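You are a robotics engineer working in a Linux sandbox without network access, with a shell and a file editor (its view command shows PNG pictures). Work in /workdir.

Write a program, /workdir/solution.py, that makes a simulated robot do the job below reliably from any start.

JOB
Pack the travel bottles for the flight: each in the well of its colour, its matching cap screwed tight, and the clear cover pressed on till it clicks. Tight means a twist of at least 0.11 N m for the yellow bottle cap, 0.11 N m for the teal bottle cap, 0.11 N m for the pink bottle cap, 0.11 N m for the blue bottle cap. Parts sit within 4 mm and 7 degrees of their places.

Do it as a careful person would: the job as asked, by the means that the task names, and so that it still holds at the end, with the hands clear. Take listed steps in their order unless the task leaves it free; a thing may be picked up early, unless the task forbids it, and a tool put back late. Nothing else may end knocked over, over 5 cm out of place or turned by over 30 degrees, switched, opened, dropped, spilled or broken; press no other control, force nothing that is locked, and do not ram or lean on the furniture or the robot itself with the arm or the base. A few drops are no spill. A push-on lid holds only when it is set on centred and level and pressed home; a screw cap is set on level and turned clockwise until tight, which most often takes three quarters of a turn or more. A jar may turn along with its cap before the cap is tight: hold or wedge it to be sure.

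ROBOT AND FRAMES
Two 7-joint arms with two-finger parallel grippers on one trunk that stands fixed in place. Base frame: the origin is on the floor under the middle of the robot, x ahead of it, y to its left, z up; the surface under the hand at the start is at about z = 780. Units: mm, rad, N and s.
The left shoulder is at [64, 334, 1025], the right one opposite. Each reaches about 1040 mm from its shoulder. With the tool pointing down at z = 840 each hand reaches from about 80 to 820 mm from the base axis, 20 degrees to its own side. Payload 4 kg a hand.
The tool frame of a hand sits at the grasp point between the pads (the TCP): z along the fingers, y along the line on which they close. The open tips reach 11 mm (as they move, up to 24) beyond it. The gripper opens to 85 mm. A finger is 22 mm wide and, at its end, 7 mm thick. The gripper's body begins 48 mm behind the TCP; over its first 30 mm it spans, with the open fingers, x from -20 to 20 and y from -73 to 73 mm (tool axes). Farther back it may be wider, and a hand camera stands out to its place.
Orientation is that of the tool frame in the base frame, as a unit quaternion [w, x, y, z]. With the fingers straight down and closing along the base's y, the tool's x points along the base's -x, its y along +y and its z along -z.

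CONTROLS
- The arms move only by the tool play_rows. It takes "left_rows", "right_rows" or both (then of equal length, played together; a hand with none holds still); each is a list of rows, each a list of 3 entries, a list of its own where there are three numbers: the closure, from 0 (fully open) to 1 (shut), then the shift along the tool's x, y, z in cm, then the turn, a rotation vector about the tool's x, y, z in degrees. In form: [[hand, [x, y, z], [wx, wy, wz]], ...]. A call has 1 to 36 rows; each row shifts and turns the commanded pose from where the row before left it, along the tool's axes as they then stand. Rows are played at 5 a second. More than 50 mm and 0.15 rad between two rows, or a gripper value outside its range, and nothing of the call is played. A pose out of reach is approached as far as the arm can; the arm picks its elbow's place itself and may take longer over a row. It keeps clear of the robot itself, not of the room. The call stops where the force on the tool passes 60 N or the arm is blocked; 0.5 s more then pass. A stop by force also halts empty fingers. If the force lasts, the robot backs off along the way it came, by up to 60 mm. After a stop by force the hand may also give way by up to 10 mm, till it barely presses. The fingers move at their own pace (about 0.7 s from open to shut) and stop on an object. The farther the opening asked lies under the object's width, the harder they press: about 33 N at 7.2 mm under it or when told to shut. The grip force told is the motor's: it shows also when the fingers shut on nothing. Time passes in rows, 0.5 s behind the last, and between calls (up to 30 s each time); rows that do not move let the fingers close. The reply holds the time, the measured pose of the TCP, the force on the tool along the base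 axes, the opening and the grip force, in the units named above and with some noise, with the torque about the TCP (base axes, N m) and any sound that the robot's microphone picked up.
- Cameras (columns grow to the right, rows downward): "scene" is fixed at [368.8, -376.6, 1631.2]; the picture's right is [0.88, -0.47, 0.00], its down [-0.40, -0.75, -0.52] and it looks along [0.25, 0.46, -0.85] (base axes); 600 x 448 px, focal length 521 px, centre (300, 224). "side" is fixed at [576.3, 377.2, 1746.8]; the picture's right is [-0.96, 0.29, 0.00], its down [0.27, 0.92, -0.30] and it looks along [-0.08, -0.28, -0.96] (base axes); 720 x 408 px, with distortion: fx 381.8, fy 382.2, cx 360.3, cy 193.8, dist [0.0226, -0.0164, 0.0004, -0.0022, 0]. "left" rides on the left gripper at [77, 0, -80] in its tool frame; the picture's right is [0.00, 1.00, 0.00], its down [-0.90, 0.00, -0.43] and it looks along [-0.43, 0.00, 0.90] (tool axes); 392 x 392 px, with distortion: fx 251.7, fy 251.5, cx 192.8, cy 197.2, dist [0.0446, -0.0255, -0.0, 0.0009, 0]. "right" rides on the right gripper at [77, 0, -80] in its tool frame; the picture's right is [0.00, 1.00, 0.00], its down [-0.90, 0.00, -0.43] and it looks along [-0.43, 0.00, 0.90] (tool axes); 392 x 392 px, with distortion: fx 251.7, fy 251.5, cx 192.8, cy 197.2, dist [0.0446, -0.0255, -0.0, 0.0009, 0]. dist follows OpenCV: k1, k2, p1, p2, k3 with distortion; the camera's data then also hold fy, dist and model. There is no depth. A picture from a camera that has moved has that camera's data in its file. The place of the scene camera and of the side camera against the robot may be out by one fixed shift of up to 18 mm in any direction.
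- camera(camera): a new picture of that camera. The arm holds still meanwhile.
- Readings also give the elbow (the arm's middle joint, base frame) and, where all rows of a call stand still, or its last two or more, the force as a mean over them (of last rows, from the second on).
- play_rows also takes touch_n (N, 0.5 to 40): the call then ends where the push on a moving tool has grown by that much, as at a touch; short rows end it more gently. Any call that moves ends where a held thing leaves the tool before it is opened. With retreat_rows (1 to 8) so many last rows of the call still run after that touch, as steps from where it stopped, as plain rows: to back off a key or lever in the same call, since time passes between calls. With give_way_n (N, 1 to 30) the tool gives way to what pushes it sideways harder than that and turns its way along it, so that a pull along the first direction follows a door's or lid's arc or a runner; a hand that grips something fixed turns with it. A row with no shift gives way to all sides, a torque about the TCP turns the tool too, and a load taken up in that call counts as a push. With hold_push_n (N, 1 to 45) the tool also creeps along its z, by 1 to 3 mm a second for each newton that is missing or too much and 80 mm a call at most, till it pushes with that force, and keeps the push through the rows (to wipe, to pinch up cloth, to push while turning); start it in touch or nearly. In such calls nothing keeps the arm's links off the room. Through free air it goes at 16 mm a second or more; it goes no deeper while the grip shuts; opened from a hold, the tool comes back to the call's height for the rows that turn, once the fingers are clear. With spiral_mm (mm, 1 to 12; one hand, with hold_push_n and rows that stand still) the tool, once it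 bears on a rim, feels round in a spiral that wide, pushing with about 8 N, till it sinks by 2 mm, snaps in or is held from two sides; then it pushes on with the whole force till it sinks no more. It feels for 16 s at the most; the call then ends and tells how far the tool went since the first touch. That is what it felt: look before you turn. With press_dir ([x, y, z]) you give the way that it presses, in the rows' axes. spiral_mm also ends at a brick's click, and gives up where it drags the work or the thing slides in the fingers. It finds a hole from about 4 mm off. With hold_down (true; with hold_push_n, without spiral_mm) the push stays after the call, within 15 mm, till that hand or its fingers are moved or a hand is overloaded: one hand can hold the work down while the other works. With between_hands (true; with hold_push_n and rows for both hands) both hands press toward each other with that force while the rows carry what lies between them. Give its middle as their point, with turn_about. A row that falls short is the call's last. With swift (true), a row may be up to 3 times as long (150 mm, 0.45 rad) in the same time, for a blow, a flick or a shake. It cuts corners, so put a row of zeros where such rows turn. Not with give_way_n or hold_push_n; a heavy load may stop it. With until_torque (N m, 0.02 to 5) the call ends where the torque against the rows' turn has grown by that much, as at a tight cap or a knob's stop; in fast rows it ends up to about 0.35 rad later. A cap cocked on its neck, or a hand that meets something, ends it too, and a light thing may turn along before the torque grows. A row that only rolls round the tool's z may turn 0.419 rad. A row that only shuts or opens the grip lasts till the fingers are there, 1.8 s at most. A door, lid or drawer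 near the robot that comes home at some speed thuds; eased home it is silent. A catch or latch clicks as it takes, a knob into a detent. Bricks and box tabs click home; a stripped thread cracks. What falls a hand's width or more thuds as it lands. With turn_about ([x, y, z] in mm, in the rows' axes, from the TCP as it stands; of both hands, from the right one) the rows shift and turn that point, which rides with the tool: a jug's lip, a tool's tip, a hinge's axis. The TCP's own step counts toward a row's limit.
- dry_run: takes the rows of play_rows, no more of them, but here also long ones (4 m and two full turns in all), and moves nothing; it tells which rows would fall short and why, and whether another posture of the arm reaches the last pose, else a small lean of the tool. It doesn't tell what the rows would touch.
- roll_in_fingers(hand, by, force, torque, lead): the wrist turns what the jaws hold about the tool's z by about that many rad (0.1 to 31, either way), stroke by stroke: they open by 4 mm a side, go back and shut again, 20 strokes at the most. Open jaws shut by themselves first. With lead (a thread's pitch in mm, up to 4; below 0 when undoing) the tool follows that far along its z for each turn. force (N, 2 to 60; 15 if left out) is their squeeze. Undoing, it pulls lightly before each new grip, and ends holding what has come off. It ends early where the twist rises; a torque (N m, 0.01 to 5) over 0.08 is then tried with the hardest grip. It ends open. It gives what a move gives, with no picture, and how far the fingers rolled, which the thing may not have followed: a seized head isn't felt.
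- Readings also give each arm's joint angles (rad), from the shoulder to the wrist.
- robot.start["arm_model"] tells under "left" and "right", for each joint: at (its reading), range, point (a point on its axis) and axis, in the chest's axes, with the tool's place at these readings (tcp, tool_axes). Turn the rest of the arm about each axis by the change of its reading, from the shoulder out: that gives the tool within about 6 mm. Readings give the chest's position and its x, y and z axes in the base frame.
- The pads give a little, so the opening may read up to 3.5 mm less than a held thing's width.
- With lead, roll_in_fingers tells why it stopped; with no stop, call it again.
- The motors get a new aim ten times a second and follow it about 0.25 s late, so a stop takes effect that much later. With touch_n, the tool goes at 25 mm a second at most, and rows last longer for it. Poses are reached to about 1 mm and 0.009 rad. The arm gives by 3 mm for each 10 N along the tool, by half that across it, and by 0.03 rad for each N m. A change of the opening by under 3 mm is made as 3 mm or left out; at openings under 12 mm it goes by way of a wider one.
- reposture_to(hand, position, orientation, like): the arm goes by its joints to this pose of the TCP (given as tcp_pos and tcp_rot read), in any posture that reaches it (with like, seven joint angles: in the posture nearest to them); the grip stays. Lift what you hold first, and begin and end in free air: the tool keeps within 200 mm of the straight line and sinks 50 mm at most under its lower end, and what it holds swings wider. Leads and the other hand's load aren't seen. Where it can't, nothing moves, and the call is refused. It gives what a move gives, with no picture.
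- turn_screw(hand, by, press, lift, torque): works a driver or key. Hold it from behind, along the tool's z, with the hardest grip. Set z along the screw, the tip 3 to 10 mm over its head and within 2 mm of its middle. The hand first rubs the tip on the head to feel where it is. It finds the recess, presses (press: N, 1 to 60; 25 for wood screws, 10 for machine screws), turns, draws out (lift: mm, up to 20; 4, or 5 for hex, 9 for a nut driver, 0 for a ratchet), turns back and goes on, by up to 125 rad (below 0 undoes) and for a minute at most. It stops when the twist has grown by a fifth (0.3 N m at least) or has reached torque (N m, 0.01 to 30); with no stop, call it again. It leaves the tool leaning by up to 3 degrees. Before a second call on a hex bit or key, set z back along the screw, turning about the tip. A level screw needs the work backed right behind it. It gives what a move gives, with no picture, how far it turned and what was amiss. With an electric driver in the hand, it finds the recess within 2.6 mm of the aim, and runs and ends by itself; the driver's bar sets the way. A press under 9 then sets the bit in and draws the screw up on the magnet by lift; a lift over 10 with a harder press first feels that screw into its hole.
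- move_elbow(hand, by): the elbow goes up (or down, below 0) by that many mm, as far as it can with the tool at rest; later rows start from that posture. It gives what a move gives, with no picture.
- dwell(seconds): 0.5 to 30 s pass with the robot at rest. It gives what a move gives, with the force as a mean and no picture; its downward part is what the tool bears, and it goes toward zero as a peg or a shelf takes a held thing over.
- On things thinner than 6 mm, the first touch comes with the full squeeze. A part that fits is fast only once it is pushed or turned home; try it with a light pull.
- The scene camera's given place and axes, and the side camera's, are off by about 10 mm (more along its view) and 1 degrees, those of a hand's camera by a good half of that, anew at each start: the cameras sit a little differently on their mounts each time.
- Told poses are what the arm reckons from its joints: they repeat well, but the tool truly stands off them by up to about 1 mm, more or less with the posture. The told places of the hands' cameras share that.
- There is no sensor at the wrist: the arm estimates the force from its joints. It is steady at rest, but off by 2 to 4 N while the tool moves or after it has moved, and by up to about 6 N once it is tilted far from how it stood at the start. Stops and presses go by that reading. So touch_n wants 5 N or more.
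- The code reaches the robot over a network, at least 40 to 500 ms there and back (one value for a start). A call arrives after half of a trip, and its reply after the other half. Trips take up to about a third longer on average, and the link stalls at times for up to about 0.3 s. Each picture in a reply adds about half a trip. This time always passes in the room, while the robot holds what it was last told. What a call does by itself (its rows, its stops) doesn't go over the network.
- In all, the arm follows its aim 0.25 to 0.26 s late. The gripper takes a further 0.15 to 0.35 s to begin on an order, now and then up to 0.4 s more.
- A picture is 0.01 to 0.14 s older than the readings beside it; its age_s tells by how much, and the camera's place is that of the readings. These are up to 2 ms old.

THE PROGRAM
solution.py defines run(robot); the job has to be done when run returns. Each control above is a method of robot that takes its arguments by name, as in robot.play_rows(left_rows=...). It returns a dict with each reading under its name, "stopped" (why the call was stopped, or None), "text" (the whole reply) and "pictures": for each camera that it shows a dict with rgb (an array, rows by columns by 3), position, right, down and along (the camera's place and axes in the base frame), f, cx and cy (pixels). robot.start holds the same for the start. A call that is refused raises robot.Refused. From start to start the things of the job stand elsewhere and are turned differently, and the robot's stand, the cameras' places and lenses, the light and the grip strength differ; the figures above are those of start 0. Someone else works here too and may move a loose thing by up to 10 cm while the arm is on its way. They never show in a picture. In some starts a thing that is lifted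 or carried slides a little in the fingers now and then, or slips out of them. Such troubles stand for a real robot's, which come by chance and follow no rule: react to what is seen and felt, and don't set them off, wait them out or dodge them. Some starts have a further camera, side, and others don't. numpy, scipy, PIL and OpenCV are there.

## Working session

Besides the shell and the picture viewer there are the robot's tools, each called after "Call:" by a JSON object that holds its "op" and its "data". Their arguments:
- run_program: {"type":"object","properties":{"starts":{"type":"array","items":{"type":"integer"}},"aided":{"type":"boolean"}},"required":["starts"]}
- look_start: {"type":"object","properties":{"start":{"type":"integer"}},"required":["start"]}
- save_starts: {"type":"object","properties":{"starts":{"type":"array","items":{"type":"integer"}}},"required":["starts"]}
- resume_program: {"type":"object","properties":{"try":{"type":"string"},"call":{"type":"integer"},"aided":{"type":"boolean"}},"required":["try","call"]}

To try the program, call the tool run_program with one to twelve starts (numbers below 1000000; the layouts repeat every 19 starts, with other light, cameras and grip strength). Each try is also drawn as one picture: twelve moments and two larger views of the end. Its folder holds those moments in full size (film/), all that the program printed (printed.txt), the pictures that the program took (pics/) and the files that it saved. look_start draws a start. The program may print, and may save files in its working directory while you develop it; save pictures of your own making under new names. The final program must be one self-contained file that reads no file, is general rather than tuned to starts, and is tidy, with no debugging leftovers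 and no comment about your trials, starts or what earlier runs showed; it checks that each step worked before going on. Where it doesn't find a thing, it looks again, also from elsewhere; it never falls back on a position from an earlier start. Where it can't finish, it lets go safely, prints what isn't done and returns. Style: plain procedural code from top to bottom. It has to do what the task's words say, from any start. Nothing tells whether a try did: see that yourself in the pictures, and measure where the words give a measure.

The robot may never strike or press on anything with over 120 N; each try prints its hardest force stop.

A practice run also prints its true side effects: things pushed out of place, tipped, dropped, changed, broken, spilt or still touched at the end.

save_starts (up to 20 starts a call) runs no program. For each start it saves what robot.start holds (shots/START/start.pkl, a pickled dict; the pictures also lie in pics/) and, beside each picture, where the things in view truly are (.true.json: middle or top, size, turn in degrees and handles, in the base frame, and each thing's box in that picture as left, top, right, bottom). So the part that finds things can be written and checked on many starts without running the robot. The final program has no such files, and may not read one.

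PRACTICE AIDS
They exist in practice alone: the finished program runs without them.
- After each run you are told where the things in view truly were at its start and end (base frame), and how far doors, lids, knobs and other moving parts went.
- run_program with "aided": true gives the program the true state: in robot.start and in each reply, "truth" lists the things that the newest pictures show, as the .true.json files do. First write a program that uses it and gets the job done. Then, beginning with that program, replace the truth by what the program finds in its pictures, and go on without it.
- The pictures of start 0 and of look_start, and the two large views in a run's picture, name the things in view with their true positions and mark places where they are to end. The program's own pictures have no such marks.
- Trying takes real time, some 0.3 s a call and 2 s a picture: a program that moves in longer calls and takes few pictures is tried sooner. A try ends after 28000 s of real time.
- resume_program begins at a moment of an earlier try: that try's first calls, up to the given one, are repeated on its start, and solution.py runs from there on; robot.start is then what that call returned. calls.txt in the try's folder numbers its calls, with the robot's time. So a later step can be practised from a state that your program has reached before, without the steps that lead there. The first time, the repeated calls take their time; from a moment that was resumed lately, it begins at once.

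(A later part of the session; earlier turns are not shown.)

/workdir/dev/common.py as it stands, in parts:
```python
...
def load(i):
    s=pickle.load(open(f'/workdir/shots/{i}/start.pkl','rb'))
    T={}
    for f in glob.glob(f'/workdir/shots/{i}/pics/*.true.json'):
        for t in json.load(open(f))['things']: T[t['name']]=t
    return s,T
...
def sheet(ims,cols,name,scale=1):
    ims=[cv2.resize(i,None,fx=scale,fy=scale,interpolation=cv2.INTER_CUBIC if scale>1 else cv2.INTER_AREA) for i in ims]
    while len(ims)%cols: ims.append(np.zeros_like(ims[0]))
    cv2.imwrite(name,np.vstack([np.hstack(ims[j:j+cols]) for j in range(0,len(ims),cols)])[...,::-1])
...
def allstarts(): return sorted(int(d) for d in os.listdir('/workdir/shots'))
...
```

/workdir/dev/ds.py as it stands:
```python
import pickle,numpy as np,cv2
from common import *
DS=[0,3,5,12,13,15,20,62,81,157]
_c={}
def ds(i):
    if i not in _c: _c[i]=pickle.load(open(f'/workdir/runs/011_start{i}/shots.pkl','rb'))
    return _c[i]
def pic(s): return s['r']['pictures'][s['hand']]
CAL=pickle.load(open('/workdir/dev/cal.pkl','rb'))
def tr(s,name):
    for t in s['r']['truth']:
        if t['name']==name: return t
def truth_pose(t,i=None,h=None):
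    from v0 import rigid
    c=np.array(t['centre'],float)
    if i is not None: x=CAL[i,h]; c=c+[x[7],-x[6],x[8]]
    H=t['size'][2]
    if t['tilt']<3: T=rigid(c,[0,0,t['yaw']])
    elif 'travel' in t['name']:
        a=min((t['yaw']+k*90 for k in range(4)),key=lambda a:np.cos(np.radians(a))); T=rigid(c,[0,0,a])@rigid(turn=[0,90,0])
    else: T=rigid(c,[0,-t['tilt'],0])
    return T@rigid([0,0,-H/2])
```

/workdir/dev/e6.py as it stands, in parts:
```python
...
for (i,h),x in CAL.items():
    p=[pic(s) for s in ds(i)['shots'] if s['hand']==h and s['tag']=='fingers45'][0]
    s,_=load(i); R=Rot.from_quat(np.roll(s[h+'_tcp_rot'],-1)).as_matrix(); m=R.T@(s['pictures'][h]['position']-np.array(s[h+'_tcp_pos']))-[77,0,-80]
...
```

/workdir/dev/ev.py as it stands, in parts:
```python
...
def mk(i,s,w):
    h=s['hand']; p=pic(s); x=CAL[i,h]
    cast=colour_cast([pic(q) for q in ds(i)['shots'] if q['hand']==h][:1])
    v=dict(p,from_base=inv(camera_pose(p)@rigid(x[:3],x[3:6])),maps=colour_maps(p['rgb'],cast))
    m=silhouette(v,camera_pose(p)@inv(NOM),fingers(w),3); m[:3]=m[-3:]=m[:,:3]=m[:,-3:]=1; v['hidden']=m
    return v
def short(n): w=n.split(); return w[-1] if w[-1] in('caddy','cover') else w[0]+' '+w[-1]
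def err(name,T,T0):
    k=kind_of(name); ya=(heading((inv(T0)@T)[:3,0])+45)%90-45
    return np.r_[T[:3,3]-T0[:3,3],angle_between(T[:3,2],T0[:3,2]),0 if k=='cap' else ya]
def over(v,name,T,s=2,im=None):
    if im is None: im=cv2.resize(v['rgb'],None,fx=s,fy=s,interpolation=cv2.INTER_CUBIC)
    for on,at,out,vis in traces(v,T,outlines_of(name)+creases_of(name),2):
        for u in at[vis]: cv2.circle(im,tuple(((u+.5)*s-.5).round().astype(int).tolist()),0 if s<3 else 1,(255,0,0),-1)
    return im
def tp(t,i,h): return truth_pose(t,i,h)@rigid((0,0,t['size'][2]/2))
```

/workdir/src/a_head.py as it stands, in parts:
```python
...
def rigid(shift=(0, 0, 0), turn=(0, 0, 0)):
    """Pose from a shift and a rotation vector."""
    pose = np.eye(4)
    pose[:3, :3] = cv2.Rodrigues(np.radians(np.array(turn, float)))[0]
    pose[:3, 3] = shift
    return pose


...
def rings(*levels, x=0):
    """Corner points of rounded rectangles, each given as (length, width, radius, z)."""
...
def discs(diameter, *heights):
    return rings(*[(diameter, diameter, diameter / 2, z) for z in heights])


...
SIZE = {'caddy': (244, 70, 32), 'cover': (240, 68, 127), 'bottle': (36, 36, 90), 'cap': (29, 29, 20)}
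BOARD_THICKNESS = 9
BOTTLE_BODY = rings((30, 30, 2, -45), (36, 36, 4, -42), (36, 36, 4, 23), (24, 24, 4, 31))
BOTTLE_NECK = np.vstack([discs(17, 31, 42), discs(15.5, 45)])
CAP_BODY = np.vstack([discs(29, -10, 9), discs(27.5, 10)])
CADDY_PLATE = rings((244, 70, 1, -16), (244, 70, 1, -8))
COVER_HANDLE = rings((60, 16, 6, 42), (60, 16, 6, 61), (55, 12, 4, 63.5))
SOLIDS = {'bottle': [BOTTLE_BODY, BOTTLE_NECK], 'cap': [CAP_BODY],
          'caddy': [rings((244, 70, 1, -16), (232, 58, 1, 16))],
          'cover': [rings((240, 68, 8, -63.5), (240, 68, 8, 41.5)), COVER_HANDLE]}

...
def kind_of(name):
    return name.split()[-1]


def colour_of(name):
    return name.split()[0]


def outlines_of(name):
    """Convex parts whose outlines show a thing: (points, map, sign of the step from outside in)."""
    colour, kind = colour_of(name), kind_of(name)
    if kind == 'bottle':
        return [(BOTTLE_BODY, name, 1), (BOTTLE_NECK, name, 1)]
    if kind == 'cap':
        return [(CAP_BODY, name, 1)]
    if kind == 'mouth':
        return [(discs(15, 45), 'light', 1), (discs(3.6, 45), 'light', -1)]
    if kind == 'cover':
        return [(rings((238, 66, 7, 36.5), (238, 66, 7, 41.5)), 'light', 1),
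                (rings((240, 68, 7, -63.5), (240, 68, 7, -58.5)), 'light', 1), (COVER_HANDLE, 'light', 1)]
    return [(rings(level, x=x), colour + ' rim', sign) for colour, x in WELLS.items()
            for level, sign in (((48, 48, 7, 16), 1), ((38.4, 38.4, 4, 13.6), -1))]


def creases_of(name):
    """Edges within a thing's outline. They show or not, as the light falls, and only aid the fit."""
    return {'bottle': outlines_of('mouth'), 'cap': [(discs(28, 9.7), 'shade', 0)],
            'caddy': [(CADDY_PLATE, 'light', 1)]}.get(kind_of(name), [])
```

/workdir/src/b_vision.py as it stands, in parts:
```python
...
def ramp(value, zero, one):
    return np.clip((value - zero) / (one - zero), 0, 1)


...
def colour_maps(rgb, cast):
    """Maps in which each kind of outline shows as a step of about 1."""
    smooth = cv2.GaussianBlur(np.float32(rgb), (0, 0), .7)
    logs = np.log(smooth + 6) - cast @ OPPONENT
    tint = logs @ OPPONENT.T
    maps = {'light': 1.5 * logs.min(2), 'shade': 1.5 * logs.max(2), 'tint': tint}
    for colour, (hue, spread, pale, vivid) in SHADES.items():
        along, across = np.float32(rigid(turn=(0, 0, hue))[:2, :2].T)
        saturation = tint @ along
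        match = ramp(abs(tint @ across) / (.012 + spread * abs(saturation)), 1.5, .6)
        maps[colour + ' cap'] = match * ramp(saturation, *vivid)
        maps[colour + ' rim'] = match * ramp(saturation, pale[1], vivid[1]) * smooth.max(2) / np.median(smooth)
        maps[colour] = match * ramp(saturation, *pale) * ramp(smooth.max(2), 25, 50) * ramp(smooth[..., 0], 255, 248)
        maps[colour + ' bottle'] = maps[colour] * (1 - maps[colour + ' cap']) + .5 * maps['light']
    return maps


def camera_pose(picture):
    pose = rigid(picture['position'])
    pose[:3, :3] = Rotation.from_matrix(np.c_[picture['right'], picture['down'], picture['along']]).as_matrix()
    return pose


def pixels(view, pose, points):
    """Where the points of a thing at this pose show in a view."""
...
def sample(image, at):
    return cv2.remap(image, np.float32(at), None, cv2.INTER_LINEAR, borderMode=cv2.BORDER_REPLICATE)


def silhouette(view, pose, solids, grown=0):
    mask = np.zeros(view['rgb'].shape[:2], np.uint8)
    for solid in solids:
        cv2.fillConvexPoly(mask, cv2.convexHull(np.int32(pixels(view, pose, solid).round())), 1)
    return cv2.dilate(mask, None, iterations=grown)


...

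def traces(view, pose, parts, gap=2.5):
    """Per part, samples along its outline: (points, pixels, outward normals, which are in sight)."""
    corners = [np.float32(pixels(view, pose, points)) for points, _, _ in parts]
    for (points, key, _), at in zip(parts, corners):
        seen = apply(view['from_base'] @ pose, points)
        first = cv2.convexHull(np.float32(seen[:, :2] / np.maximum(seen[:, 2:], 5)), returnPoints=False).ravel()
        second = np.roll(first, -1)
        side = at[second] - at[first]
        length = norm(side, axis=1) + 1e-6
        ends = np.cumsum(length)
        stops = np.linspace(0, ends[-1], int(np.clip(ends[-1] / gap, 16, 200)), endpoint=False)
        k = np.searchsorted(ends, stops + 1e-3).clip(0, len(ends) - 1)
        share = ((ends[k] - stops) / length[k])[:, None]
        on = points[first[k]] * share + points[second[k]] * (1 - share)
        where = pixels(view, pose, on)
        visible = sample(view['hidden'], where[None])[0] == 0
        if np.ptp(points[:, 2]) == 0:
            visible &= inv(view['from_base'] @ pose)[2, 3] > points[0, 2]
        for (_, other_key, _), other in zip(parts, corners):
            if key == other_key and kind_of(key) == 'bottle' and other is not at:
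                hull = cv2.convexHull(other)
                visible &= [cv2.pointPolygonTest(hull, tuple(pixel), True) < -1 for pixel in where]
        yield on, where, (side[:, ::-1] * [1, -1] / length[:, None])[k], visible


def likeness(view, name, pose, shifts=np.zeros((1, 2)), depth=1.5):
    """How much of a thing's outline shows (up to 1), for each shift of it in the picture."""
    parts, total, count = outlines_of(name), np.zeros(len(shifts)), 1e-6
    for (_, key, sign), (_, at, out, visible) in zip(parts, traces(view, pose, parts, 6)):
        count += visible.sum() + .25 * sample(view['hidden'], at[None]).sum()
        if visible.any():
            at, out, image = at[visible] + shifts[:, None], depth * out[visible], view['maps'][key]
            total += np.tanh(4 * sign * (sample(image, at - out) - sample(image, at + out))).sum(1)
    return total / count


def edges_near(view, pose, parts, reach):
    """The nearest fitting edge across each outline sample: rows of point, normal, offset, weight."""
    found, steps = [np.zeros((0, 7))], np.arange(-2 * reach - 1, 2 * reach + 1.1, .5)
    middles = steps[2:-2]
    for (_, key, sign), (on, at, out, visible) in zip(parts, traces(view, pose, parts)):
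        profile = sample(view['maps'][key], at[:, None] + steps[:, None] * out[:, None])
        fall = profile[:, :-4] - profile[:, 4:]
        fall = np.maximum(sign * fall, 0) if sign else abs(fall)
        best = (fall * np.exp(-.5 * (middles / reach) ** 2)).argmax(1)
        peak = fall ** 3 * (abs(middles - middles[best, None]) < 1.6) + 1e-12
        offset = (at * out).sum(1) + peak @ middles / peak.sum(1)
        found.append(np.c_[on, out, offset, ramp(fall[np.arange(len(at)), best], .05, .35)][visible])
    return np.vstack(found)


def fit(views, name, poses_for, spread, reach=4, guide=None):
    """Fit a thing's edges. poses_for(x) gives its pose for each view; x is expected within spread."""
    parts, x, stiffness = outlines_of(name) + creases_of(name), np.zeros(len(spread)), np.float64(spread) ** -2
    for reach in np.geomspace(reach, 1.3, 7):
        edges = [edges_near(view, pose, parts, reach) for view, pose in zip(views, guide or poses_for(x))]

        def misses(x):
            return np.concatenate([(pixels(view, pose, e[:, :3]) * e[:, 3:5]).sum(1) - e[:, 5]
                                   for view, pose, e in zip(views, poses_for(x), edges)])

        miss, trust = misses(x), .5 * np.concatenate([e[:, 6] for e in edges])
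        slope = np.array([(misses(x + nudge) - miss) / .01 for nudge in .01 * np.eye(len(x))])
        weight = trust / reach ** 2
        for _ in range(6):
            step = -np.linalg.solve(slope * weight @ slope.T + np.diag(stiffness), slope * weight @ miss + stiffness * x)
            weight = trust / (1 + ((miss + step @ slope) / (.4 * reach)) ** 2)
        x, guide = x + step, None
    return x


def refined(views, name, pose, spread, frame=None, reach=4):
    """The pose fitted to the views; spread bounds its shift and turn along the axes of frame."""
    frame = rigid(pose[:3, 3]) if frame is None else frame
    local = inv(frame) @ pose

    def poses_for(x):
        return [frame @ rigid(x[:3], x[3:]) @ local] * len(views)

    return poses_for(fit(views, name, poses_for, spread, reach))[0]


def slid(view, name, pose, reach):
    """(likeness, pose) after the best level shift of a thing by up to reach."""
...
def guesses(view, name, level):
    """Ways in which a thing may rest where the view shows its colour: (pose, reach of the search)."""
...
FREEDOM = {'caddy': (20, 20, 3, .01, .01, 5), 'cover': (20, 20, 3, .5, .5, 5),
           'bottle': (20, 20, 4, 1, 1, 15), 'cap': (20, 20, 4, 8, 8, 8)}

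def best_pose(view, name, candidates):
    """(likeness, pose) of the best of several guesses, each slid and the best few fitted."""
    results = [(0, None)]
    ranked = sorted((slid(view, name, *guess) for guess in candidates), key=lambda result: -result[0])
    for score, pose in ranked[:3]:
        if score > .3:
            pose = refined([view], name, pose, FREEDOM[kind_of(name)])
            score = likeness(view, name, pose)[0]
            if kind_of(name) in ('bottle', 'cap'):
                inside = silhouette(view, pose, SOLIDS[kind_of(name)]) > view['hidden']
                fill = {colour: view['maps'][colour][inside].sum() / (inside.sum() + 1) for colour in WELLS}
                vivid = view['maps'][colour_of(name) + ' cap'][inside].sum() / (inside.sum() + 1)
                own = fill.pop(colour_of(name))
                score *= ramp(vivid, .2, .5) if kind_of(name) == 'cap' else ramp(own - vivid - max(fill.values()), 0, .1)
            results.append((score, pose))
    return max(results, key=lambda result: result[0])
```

View /workdir/dev/a.png

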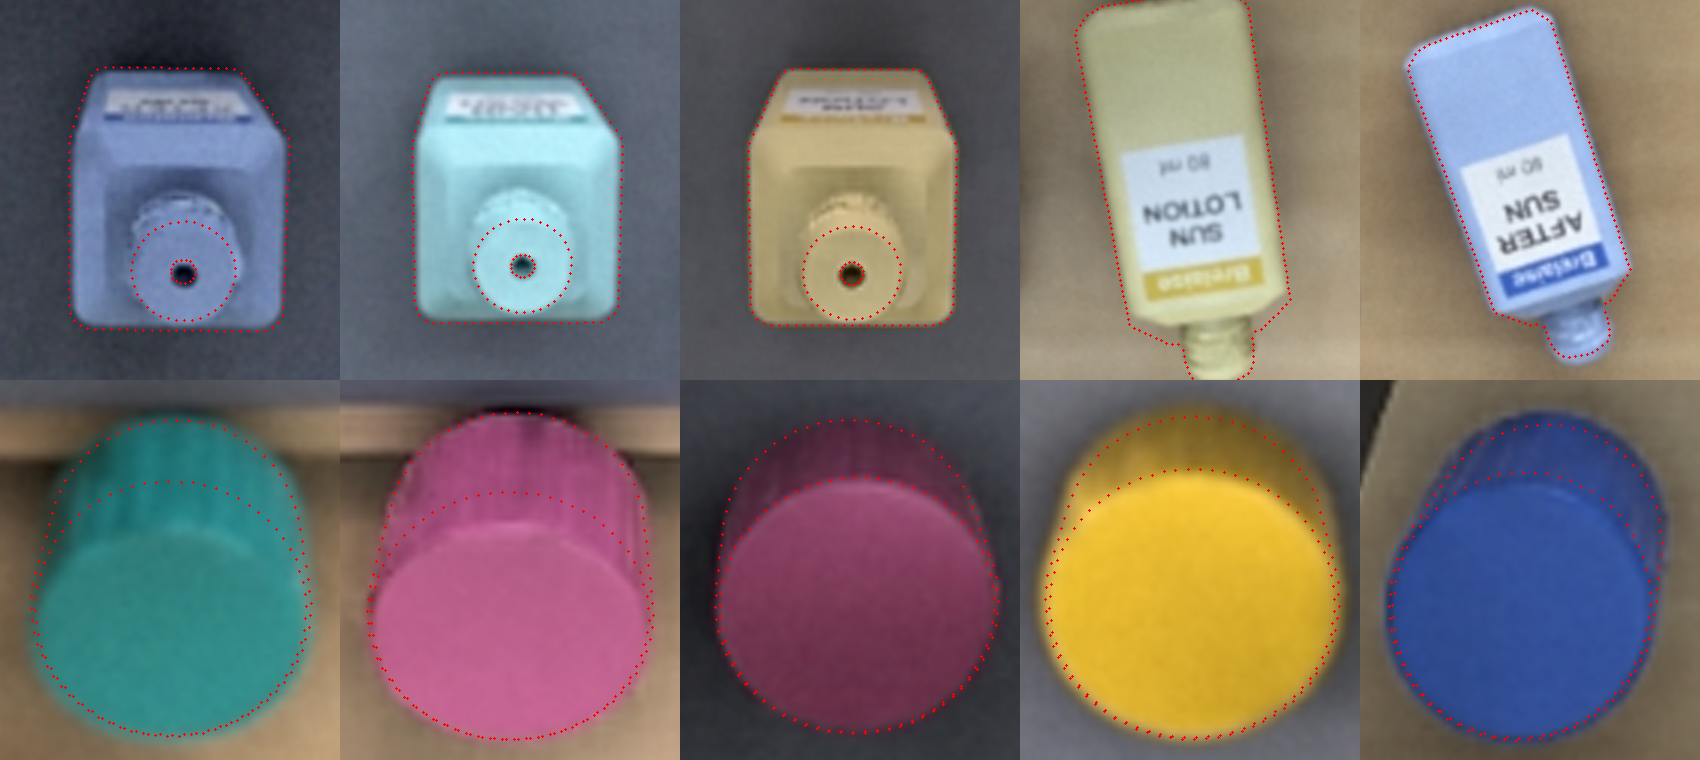

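```bash
cd /workdir/src && python - <<'E'
s=open('b_vision.py').read()
s=s.replace("def traces(view, pose, parts, gap=2.5):","def traces(view, pose, parts, most=200):").replace("np.clip(ends[-1] / gap, 16, 200)","np.clip(ends[-1] / 2.5, 16, most)").replace("traces(view, pose, parts, 6)","traces(view, pose, parts, 44)")
s=s.replace("""        profile = sample(view['maps'][key], at[:, None] + steps[:, None] * out[:, None])
""","""        across = at[:, None] + steps[:, None] * out[:, None]
        profile, colours = sample(view['maps'][key], across), np.float32(sample(view['rgb'], across))
""").replace("peak = fall ** 3 * (abs(middles - middles[best, None]) < 1.6) + 1e-12","peak = norm(colours[:, :-4] - colours[:, 4:], axis=2) ** 4 * (abs(middles - middles[best, None]) < 1.6) + 1e-6")
s=s.replace("""        x, guide = x + step, None
    return x
""","""        x, guide = x + step, None
    return x, 2 * weight.sum() / (len(weight) + 1)
""").replace("""    return poses_for(fit(views, name, poses_for, spread, reach))[0]""","""    x, agreement = fit(views, name, poses_for, spread, reach)
    return agreement, poses_for(x)[0]""").replace("""            pose = refined([view], name, pose, FREEDOM[kind_of(name)])
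            score = likeness(view, name, pose)[0]""","""            agreement, pose = refined([view], name, pose, FREEDOM[kind_of(name)])
            score = (agreement + likeness(view, name, pose)[0]) / 2""")
open('b_vision.py','w').write(s)
E
cd ../dev; cat > e14.py <<'E'
from ev import *
from scipy.optimize import minimize
import ev
# residual of each model vertex ring with the pose held at truth height, two views where possible
R={}
for i in DS:
    for s in ds(i)['shots']:
        if s['tag'] in ('survey','caddy') or s['tag'].startswith('fin'): continue
        n=short(s['tag']); t=tr(s,s['tag'])
        if t is None: continue
        v=mk(i,s,{'bottle':65,'cap':50,'cover':85}[kind_of(n)]); T0=tp(t,i,s['hand'])
        ag,T=refined([v],n,T0,FREEDOM[kind_of(n)])
        d=np.degrees((v['from_base'][:3,:3]@np.cross(T0[:3,2],T[:3,2])))[0]
        R.setdefault((n,min(t['tilt'],20)),[]).append(np.r_[err(n,T,T0),d,ag*10])
for k,v in sorted(R.items()): print(k,len(v),np.mean(v,0),np.std(v,0))
E
time python e14.py
```

```text
('blue bottle', 0) 9 [-0.4 -0.1 -0.5  0.4  0.1  0.4  6.8] [0.3 0.4 0.4 0.1 0.2 0.1 0.4]
('blue bottle', 20) 1 [-0.7  0.3 -0.6  0.2 -0.1 -0.1  7.9] [0. 0. 0. 0. 0. 0. 0.]
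('blue cap', 0) 8 [ 0.3 -0.9  2.   1.9  0.  -1.9  7.7] [1.5 0.5 0.4 0.5 0.  0.5 0.4]
('blue cap', 20) 2 [ 0.1  0.   0.4  1.3  0.  -0.4  6.9] [0.1 0.2 0.2 0.3 0.  0.8 0.3]
('cover', 0) 20 [ 0.2  1.1  0.7  0.5 -0.  -0.3  5. ] [0.8 1.2 1.9 0.3 0.3 0.4 0.6]
('pink bottle', 0) 8 [-0.4 -0.4 -0.4  0.3  0.1  0.3  6.7] [0.2 0.3 0.5 0.1 0.2 0.1 0.4]
('pink bottle', 20) 2 [-0.5  0.5 -0.5  0.4 -0.1 -0.2  6.9] [0.6 0.6 1.5 0.1 0.1 0.  0. ]
('pink cap', 0) 5 [-0.3 -0.5  2.4  2.   0.  -2.   7.9] [0.2 0.4 0.4 0.3 0.  0.3 0.3]
('pink cap', 20) 5 [-0.1  0.3  0.6  1.6  0.  -0.2  5.7] [0.6 0.4 0.4 0.6 0.  1.5 0.4]
('teal bottle', 0) 4 [-0.7  0.2 -0.4  0.3 -0.   0.3  7.1] [0.1 0.3 0.2 0.1 0.1 0.1 0.1]
('teal bottle', 20) 6 [-0.5  0.2 -1.2  0.3  0.1 -0.1  7.1] [0.5 0.7 1.3 0.1 0.1 0.2 0.4]
('teal cap', 0) 5 [-0.5 -0.4  2.3  2.   0.  -1.9  7.5] [0.3 0.2 0.3 0.4 0.  0.4 0.2]
('teal cap', 20) 5 [ 0.   0.  -0.3  1.9  0.  -1.3  6.2] [0.5 0.4 0.5 0.9 0.  0.8 0.5]
('yellow bottle', 0) 6 [-0.4  0.2 -0.5  0.3  0.1  0.3  7. ] [0.2 0.2 0.3 0.1 0.2 0.1 0.2]
('yellow bottle', 20) 4 [ 0.2  0.  -0.5  0.3  0.  -0.1  7.4] [0.1 0.2 1.  0.1 0.2 0.1 0.1]
('yellow cap', 0) 3 [-0.3 -0.3  2.6  3.   0.  -2.9  7.6] [0.4 0.2 0.2 0.5 0.  0.4 0.2]
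('yellow cap', 20) 7 [ 0.2 -0.1  1.   1.   0.  -0.5  6.4] [0.4 0.4 0.3 0.8 0.  1.1 0.5]
real	0m8.975s
user	0m8.917s
sys	0m0.178s
```

```bash
cd /workdir/dev; cat > e15.py <<'E'
from ev import *
import ev
from scipy.optimize import least_squares
np.set_printoptions(precision=2)
def geom(kind,g,n):
    if kind=='cap': return [(np.vstack([discs(g[0],-10),discs(g[1],g[2]),discs(g[3],10)]),n,1)],[(discs(g[4],9.6),'shade',0)]
    if kind=='bottle': return [(rings((g[0],g[0],2,-45),(36,36,g[1],g[2]),(36,36,g[1],g[3]),(g[4],g[4],4,g[5])),n,1),(np.vstack([discs(g[6],g[5],42),discs(15.5,45)]),n,1)],[(discs(g[7],45),'light',1),(discs(g[8],45),'light',-1)]
    return [(rings((g[0],g[1],7,g[2]),(g[0],g[1],7,g[3])),'light',1),(rings((g[4],g[5],7,-63.5),(g[4],g[5],7,g[6])),'light',1),(rings((g[7],g[8],g[9],42),(g[7],g[8],g[9],61),(55,12,4,63.5)),'light',1)],[]
for kind,g in (('cap',[29.3,29.3,9,27.5,27.5]),('bottle',[30,4,-42,22,24,29,17,15,3.6]),('cover',[238,65,36.5,41.5,240,68,-58.5,60,16,6])):
    g=np.array(g,float); D=[]
    for i in DS:
        for t in ds(i)['truth'].values():
            n=short(t['name'])
            if kind_of(n)!=kind: continue
            h='right' if kind=='bottle' else 'left'; T0=tp(t,i,h); V=[]
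            for s in ds(i)['shots']:
                t2=tr(s,t['name'])
                if s['hand']!=h or t2 is None or t2['centre']!=t['centre'] or norm(pic(s)['position']-T0[:3,3])>(260 if kind!='cover' else 340): continue
                v=mk(i,s,65 if s['tag'].endswith('bottle') else 50 if s['tag'].endswith('cap') else 45 if s['tag']=='fingers45' else 85)
                v['maps']={k:v['maps'][k] for k in (n,'light','shade') if k in v['maps']}
                m=silhouette(v,T0,SOLIDS[kind])
                if m.sum()>100 and (m*v['hidden']).sum()<(.01 if kind!='cover' else .2)*m.sum() and abs(pixels(v,T0,np.zeros(3))-196).max()<170: V.append(v)
            if len(V)>1: D.append([n,V,T0,T0])
    for it in range(4):
        H=np.eye(len(g))*2.; b=np.zeros(len(g)); A=[]
        for d in D:
            n,V,T,T0=d; o,c=geom(kind,g,n); ev.outlines_of=lambda n:o; ev.creases_of=lambda n:c
            ag,T=ev.refined(V,n,T,FREEDOM[kind],reach=3); d[2]=T; A.append(np.r_[err(n,T,T0),ag])
            J=[];r=[];W=[]
            for v in V:
                for k,part in enumerate(o+c):
                    e=edges_near(v,T,[part],1.5)
                    if not len(e): continue
                    f=lambda T,P:(pixels(v,T,P)*e[:,3:5]).sum(1)-e[:,5]
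                    r0=f(T,e[:,:3]); near=(pixels(v,T,part[0])@e[:,3:5].T).argmax(0); F=rigid(T[:3,3])
                    cols=[(f(F@rigid(x[:3],x[3:])@inv(F)@T,e[:,:3])-r0)/.01 for x in .01*np.eye(6)]
                    cols+=[(f(T,e[:,:3]+(sum(geom(kind,g+x,n),[])[k][0]-part[0])[near])-r0)/.01 for x in .01*np.eye(len(g))]
                    J.append(np.array(cols).T); r.append(r0); W.append(e[:,6]/(1+(r0/1.)**2))
            J=np.vstack(J); r=np.concatenate(r); W=np.concatenate(W); M=J.T*W@J; M[:6,:6]+=np.eye(6)*.1; q=J.T*W@r
            H+=M[6:,6:]-M[6:,:6]@inv(M[:6,:6])@M[:6,6:]; b+=q[6:]-M[6:,:6]@inv(M[:6,:6])@q[:6]
        g=g-inv(H)@b
    print(kind,len(D),g,np.sqrt(np.diag(inv(H))),'\n   ',np.mean(A,0),np.std(A,0))
E
time python e15.py
```

```text
cap 31 [28.5  28.85  9.44 27.85 28.79] [0.04 0.04 0.06 0.12 0.03] 
    [ 0.06 -0.11  0.75  0.74  0.    0.67] [0.45 0.24 0.49 0.5  0.   0.08]
bottle 11 [ 28.77   3.87 -42.26  21.02  20.34  29.57  16.69  15.24   3.54] [0.54 0.08 0.21 0.07 0.46 0.18 0.1  0.04 0.05] 
    [-0.21  0.05  1.    0.21  0.12  0.71] [0.39 0.25 0.33 0.2  0.26 0.09]
cover 10 [239.98  67.54  32.81  36.14 240.92  68.91 -55.62  56.38  14.38   4.59] [0.13 0.07 0.37 0.15 0.16 0.07 0.21 0.14 0.06 0.21] 
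    [ 0.01  0.14  0.34  0.24 -0.03  0.65] [0.38 0.28 0.35 0.03 0.22 0.05]
real	0m37.881s
user	0m37.380s
sys	0m0.610s
```

```bash
cd /workdir/dev; python - <<'E'
s=open('e15.py').read()
s=s.replace("(g[7],g[8],g[9],42),(g[7],g[8],g[9],61),(55,12,4,63.5)","(g[10],g[11],5,36.5),(g[7],g[8],5,g[9])").replace("('cap',[29.3,29.3,9,27.5,27.5]),('bottle',[30,4,-42,22,24,29,17,15,3.6]),('cover',[238,65,36.5,41.5,240,68,-58.5,60,16,6])","('cover',[240,68,33,36.5,240,68,-56.5,59,15,56,59,15]),").replace("range(4)","range(6)")
exec(s)
E
```

```text
cover 10 [240.76  68.14  29.85  31.46 241.39  69.29 -60.16  55.25  11.48  61.41  59.68  13.79] [0.12 0.07 0.4  0.31 0.16 0.07 0.36 0.16 0.24 0.41 0.17 0.14] 
    [ 0.05  0.17  4.08  0.19 -0.03  0.71] [0.38 0.23 0.35 0.05 0.23 0.06]
```

```bash
cd /workdir/src && python - <<'E'
s=open('a_head.py').read()
for a,b in (("rings((30, 30, 2, -45), (36, 36, 4, -42), (36, 36, 4, 23), (24, 24, 4, 31))","rings((29, 29, 2, -45), (36, 36, 4, -42), (36, 36, 4, 21), (20.5, 20.5, 4, 29.5))"),
("discs(17, 31, 42), discs(15.5, 45)","discs(16.7, 29.5, 42), discs(15.5, 45)"),
("np.vstack([discs(29, -10, 9), discs(27.5, 10)])","discs(28.9, -10, 9.7)"),
("rings((60, 16, 6, 42), (60, 16, 6, 61), (55, 12, 4, 63.5))","rings((60, 14, 5, 36.5), (56, 12, 5, 63.5))"),
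("(240, 68, 8, 41.5)), COVER","(240, 68, 8, 36.5)), COVER"),
("rings((238, 66, 7, 36.5), (238, 66, 7, 41.5))","rings((240, 68, 7, 33.5), (240, 68, 7, 36))"),
("rings((240, 68, 7, -63.5), (240, 68, 7, -58.5))","rings((240.5, 68.5, 7, -63.5), (240.5, 68.5, 7, -56))"),
("discs(28, 9.7)","discs(28.8, 9.7)"),("discs(15, 45)","discs(15.2, 45)")):
    assert a in s,a; s=s.replace(a,b)
open('a_head.py','w').write(s)
E
cd ../dev; cat > e16.py <<'E'
from ev import *
from multiprocessing import Pool
cv2.setNumThreads(1)
def job(i):
    o=[]; tm={}
    for k,s in enumerate(ds(i)['shots']):
        if s['tag']!='survey' and k not in (7,20,28,29): continue
        v=mk(i,s,85)
        for name,t in ds(i)['truth'].items():
            if 'felt' in name: continue
            n=short(name); t=tr(s,name) or t; T0=tp(t,i,s['hand']); t0=time.process_time()
            sc,T=best_pose(v,n,guesses(v,n,789+CAL[i,s['hand']][8])); tm[kind_of(n)]=max(tm.get(kind_of(n),0),time.process_time()-t0)
            vis=1-np.mean(np.concatenate([sample(v['hidden'],at[None])[0] for _,at,_,_ in traces(v,T0,outlines_of(n))]))
            o.append((i,k,n,vis,sc,None if T is None else err(n,T,T0),None if T is None else T[:3,3]))
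    return o,tm
R=Pool(2).map(job,DS); print(R[0][1]); R=sum((r[0] for r in R),[]); pickle.dump(R,open('r.pkl','wb'))
for kind in SIZE:
    A=[r for r in R if kind_of(r[2])==kind]
    ok=lambda r:r[5] is not None and norm(r[5][:2])<10 and r[5][3]<40
    tpos=[r for r in A if r[3]>.9 and ok(r)]; print(kind,'TP',len(tpos),np.sort([r[4]*100 for r in tpos])[:8],np.median([r[4] for r in tpos]),'err',np.abs([r[5] for r in tpos]).max(0))
    print('  miss',[(r[0],r[1],r[2],round(float(r[4]),2),r[5]) for r in A if r[3]>.9 and not ok(r)][:10])
    print('  FP',[(r[0],r[1],r[2],round(float(r[3]),1),round(float(r[4]),2),r[5][:2].round()) for r in sorted(A,key=lambda r:-r[4]) if not ok(r) and r[5] is not None][:8])
E
time OMP_NUM_THREADS=1 python e16.py
```

```text
{'caddy': 0.8202309940000001, 'bottle': 0.2346807489999998, 'cap': 0.04119275399999989, 'cover': 0.48780078200000077}
caddy TP 40 [65.9 66.2 67.3 68.2 68.6 70.7 71.2 71.4] 0.8201114452342148 err [2.4 1.4 2.1 0.  0.6]
  miss []
  FP []
cover TP 15 [66.9 69.2 74.1 75.2 76.1 76.5 77.1 77.2] 0.7715652126103405 err [1.4 1.  1.3 0.4 0.6]
  miss []
  FP [(13, 29, 'cover', 0.8, 0.51, array([ -1., -77.])), (157, 29, 'cover', 0.8, 0.43, array([ -0., -90.])), (5, 7, 'cover', 0.2, 0.34, array([  55., -166.])), (13, 17, 'cover', 0.6, 0.33, array([-478., -227.])), (81, 7, 'cover', 0.2, 0.33, array([  57., -409.])), (12, 7, 'cover', 0.2, 0.32, array([  55., -166.])), (62, 20, 'cover', 0.4, 0.32, array([  54., -395.])), (13, 7, 'cover', 0.2, 0.32, array([  56., -168.]))]
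bottle TP 103 [45.9 57.3 59.9 62.1 68.6 69.7 71.9 72.2] 0.873465592099587 err [2.8 2.4 3.2 1.2 1.6]
  miss []
  FP [(3, 1, 'blue bottle', 0.4, 0.68, array([29.,  1.])), (12, 20, 'teal bottle', 0.0, 0.66, array([205., 314.])), (62, 4, 'yellow bottle', 0.0, 0.65, array([217., 369.])), (0, 20, 'teal bottle', 0.5, 0.65, array([ 43., 240.])), (3, 1, 'yellow bottle', 0.4, 0.64, array([29., -1.])), (5, 4, 'yellow bottle', 0.0, 0.63, array([218., 370.])), (157, 18, 'blue bottle', 0.0, 0.63, array([129., 714.])), (3, 29, 'blue bottle', 0.0, 0.63, array([ 31., 710.]))]
cap TP 153 [55.1 64.5 65.9 68.3 70.9 71.1 72.1 72.8] 0.8849154706283837 err [ 4.9  4.4  4.7 24.1  0. ]
  miss [(3, 18, 'yellow cap', 0.88, array([ 1. ,  0.5,  1. , 66.6,  0. ])), (5, 18, 'pink cap', 0.87, array([ 1.8,  0.6,  1.9, 71.6,  0. ])), (12, 18, 'teal cap', 0.8, array([ 1.2,  0.3,  1.8, 94.7,  0. ])), (15, 18, 'blue cap', 0.93, array([ 1.4,  0.6,  1.9, 67.5,  0. ])), (20, 18, 'yellow cap', 0.89, array([ 1.5,  0.1,  1.8, 67.6,  0. ])), (62, 18, 'teal cap', 0.79, array([ 3.4,  1.5,  0.8, 95.3,  0. ])), (62, 18, 'pink cap', 0.84, array([ 2.3,  1.8,  1.5, 72.4,  0. ])), (81, 18, 'pink cap', 0.88, array([ 1.4, -0.2,  1.5, 70.8,  0. ]))]
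  FP [(15, 18, 'blue cap', 1.0, 0.93, array([1., 1.])), (20, 18, 'yellow cap', 1.0, 0.89, array([2., 0.])), (81, 18, 'pink cap', 1.0, 0.88, array([ 1., -0.])), (3, 18, 'yellow cap', 1.0, 0.88, array([1., 1.])), (5, 18, 'pink cap', 1.0, 0.87, array([2., 1.])), (62, 18, 'pink cap', 1.0, 0.84, array([2., 2.])), (12, 18, 'teal cap', 1.0, 0.8, array([1., 0.])), (62, 18, 'teal cap', 1.0, 0.79, array([3., 2.]))]
real	1m43.674s
user	2m52.996s
sys	0m0.193s
```

```bash
cd /workdir/src && python - <<'E'
s=open('b_vision.py').read()
a=s.index("def best_pose")
s=s[:a]+'''def credit(view, name, pose):
    """Up to 1, as a thing at this pose would be in sight and has its own colour there."""
    kind, colour, maps = kind_of(name), colour_of(name), view['maps']
    rim = np.vstack([at for _, at, _, _ in traces(view, pose, outlines_of(name))])
    in_sight = ramp(sample(view['hidden'], rim[None]).mean(), .6, .15)
    inside = silhouette(view, pose, SOLIDS[kind]) > view['hidden']
    if colour not in WELLS or not inside.any():
        return in_sight
    if kind == 'cap':
        return in_sight * ramp(maps[name][inside].mean(), .2, .5)
    around = silhouette(view, pose, SOLIDS[kind], 8) > silhouette(view, pose, SOLIDS[kind], 2)
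    own = maps[colour][inside].mean()
    rival = max([maps[other][inside].mean() for other in WELLS if other != colour])
    brighter = ramp(maps['light'][inside] - np.median(maps['light'][around]), 0, .4)
    filled = np.maximum(maps[colour][inside], brighter).mean() - maps[colour][around].mean() / 2
    return in_sight * ramp(own - rival, 0, .1) * ramp(filled, .3, .7)


def best_pose(view, name, candidates):
    """(score, pose) of the best of several guesses, each slid and the best few fitted."""
    results = [(0, None)]
    ranked = sorted((slid(view, name, *guess) for guess in candidates), key=lambda result: -result[0])
    for pose in [pose for score, pose in ranked[:40] if score > .3 and credit(view, name, pose) > .3][:3]:
        agreement, pose = refined([view], name, pose, FREEDOM[kind_of(name)])
        results.append((credit(view, name, pose) * (agreement + likeness(view, name, pose)[0]) / 2, pose))
    return max(results, key=lambda result: result[0])


'''
a="""        maps[colour] = match * ramp(saturation, *pale) * ramp(smooth.max(2), 25, 50) * ramp(smooth[..., 0], 255, 248)
        maps[colour + ' bottle'] = maps[colour] * (1 - maps[colour + ' cap']) + .5 * maps['light']
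"""
b="""        tinted = match * ramp(saturation, *pale) * ramp(smooth.max(2), 25, 50) * ramp(smooth[..., 0], 255, 248)
        maps[colour + ' bottle'] = tinted * (1 - maps[colour + ' cap']) + .5 * maps['light']
        maps[colour] = cv2.medianBlur(tinted * (1 - cv2.dilate(maps[colour + ' cap'], None, iterations=2)), 5)
"""
assert a in s; s=s.replace(a,b)
open('b_vision.py','w').write(s)
E
cd ../dev; sed -i "s/if 'felt' in name: continue/if 'felt' in name or (sys.argv[1:] and not name.endswith(sys.argv[1])): continue/; s/^for kind in SIZE:/for kind in sys.argv[1:] or SIZE:/" e16.py; cat >> e16.py <<'E'
ims=[]
for r in sorted(tpos,key=lambda r:r[4])[:6]+[r for r in A if r[3]>.9 and not ok(r)][:3]+[r for r in sorted(A,key=lambda r:-r[4]) if not ok(r) and r[5] is not None][:6]:
    i,k,n=r[:3]; s=ds(i)['shots'][k]; v=mk(i,s,85); sc,T=best_pose(v,n,guesses(v,n,789+CAL[i,s['hand']][8]))
    if T is None: continue
    c=(pixels(v,T,np.zeros(3))*3).clip(0,1170).astype(int); im=np.pad(over(v,n,T,3),((120,120),(120,120),(0,0))); ims.append(cv2.putText(im[c[1]:c[1]+240,c[0]:c[0]+240].copy(),f'{i} {k} {n} {sc:.2f}',(2,14),0,.5,(255,255,0),1))
sheet(ims,6,'a.png')
E
time OMP_NUM_THREADS=1 python e16.py bottle
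```

```text
{'bottle': 0.3867629910000012}
bottle TP 103 [51.1 57.2 59.9 62.1 68.6 69.6 70.4 71.9] 0.8711501626771689 err [2.8 2.2 3.2 1.2 1.8]
  miss []
  FP [(13, 7, 'yellow bottle', 0.4, 0.44, array([-76., 380.])), (13, 17, 'yellow bottle', 0.0, 0.4, array([-77., 405.])), (12, 18, 'blue bottle', 0.0, 0.39, array([ 64., 359.])), (0, 7, 'yellow bottle', 0.4, 0.37, array([-84., 379.])), (157, 7, 'yellow bottle', 0.1, 0.37, array([194., 375.])), (20, 18, 'teal bottle', 0.0, 0.35, array([176., 636.])), (0, 17, 'pink bottle', 0.0, 0.35, array([ 27., 278.])), (81, 20, 'yellow bottle', 0.0, 0.34, array([-24., 196.]))]
real	1m2.468s
user	1m42.431s
sys	0m0.277s
```

View /workdir/dev/a.png

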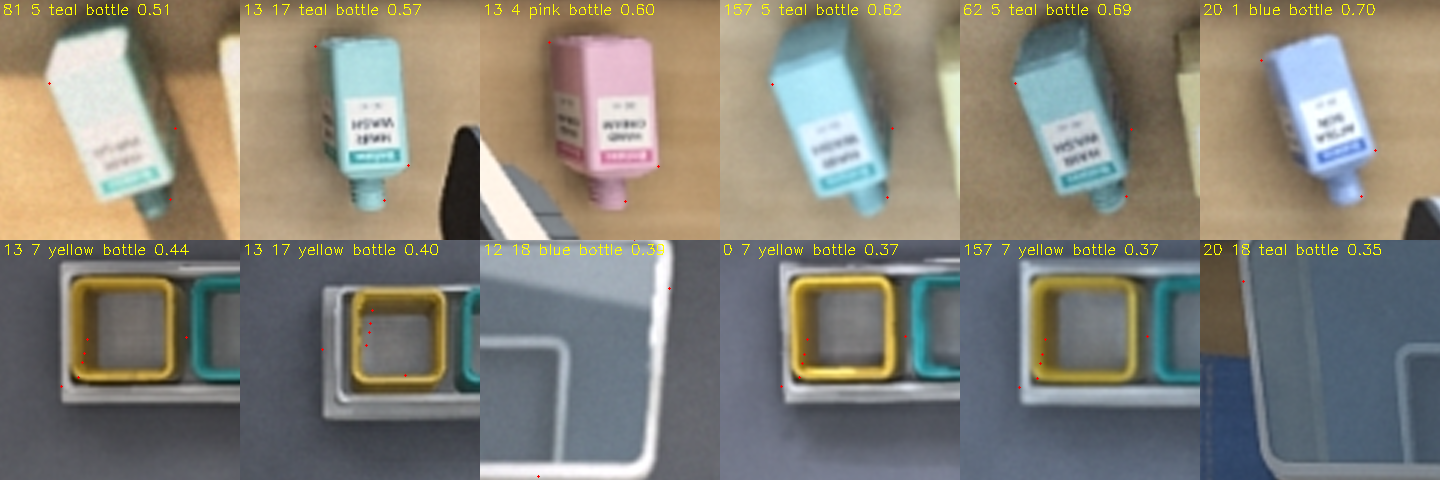

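```bash
cd /workdir/dev; sed -i 's/creases_of(name),2)/creases_of(name))/' ev.py; python -c "
from common import *
np.set_printoptions(precision=1,suppress=True,linewidth=200)
A=[]
for i in allstarts():
    s,T=load(i); A.append(s['left_tcp_pos']+s['right_tcp_pos']+list(s['chest position'])+[T['bottle caddy']['centre'][2]])
A=np.array(A); print(A.min(0)); print(A.max(0))
print({k:v for k,v in s['arm_model']['left'].items()} if isinstance(s['arm_model']['left'],dict) else s['arm_model']['left'])
for i in range(19):
    s,T=load(i); print(i,T['bottle caddy']['centre'][:2],sum(t.get('tilt',0)>45 for t in T.values()),sum(5<t.get('tilt',0)<45 for t in T.values()),end=' | ')
"
```

```text
[ 371.4   14.3 1031.3  298.4 -635.7 1036.2   -0.2   -0.2 1024.6  805. ]
[ 540.1  348.3 1140.8  501.   -82.3 1140.1    0.2    0.2 1025.   805. ]
{'at': [0.42918, 0.41137, -0.27245, 1.11038, 0.10804, 1.63328, 2.46894], 'range': [[-3.05433, 3.05433], [-2.19911, 2.19911], [-3.05433, 3.05433], [0.03491, 2.53073], [-3.05433, 3.05433], [-2.04204, 2.04204], [-3.05433, 3.05433]], 'point': [[60.0, 330.0, -128.4], [62.2, 334.9, 0.0], [141.4, 305.7, 192.8], [213.9, 265.7, 386.3], [372.6, 131.1, 400.0], [455.2, 65.1, 406.6], [455.0, 65.0, 239.1]], 'axis': [[0.0, 0.0, -1.0], [0.416, 0.9093, 0.0], [0.3637, -0.1664, 0.9165], [0.6249, 0.7732, -0.1076], [0.7805, -0.6221, 0.0622], [0.6233, 0.782, -0.0001], [-0.0002, 0.0001, -1.0]], 'slides': [False, False, False, False, False, False, False], 'tcp': [455.0, 65.0, 97.1], 'tool_axes': [[-1.0, 0.0004, 0.0002], [0.0004, 1.0, 0.0001], [-0.0002, 0.0001, -1.0]]}
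0 [575.0, 43.0] 0 0 | 1 [645.0, -160.0] 1 2 | 2 [595.0, -10.0] 0 2 | 3 [695.0, -110.0] 1 2 | 4 [605.0, -1.0] 0 0 | 5 [645.0, -160.0] 2 3 | 6 [695.0, -160.0] 0 1 | 7 [645.0, -110.0] 1 3 | 8 [645.0, -110.0] 0 1 | 9 [695.0, -60.0] 0 1 | 10 [698.0, -153.0] 0 2 | 11 [645.0, -10.0] 0 2 | 12 [695.0, -10.0] 1 2 | 13 [599.0, -53.0] 2 0 | 14 [679.0, -58.0] 0 0 | 15 [595.0, -110.0] 0 2 | 16 [654.0, -7.0] 0 0 | 17 [668.0, -101.0] 0 0 | 18 [695.0, -110.0] 1 1 | 
```

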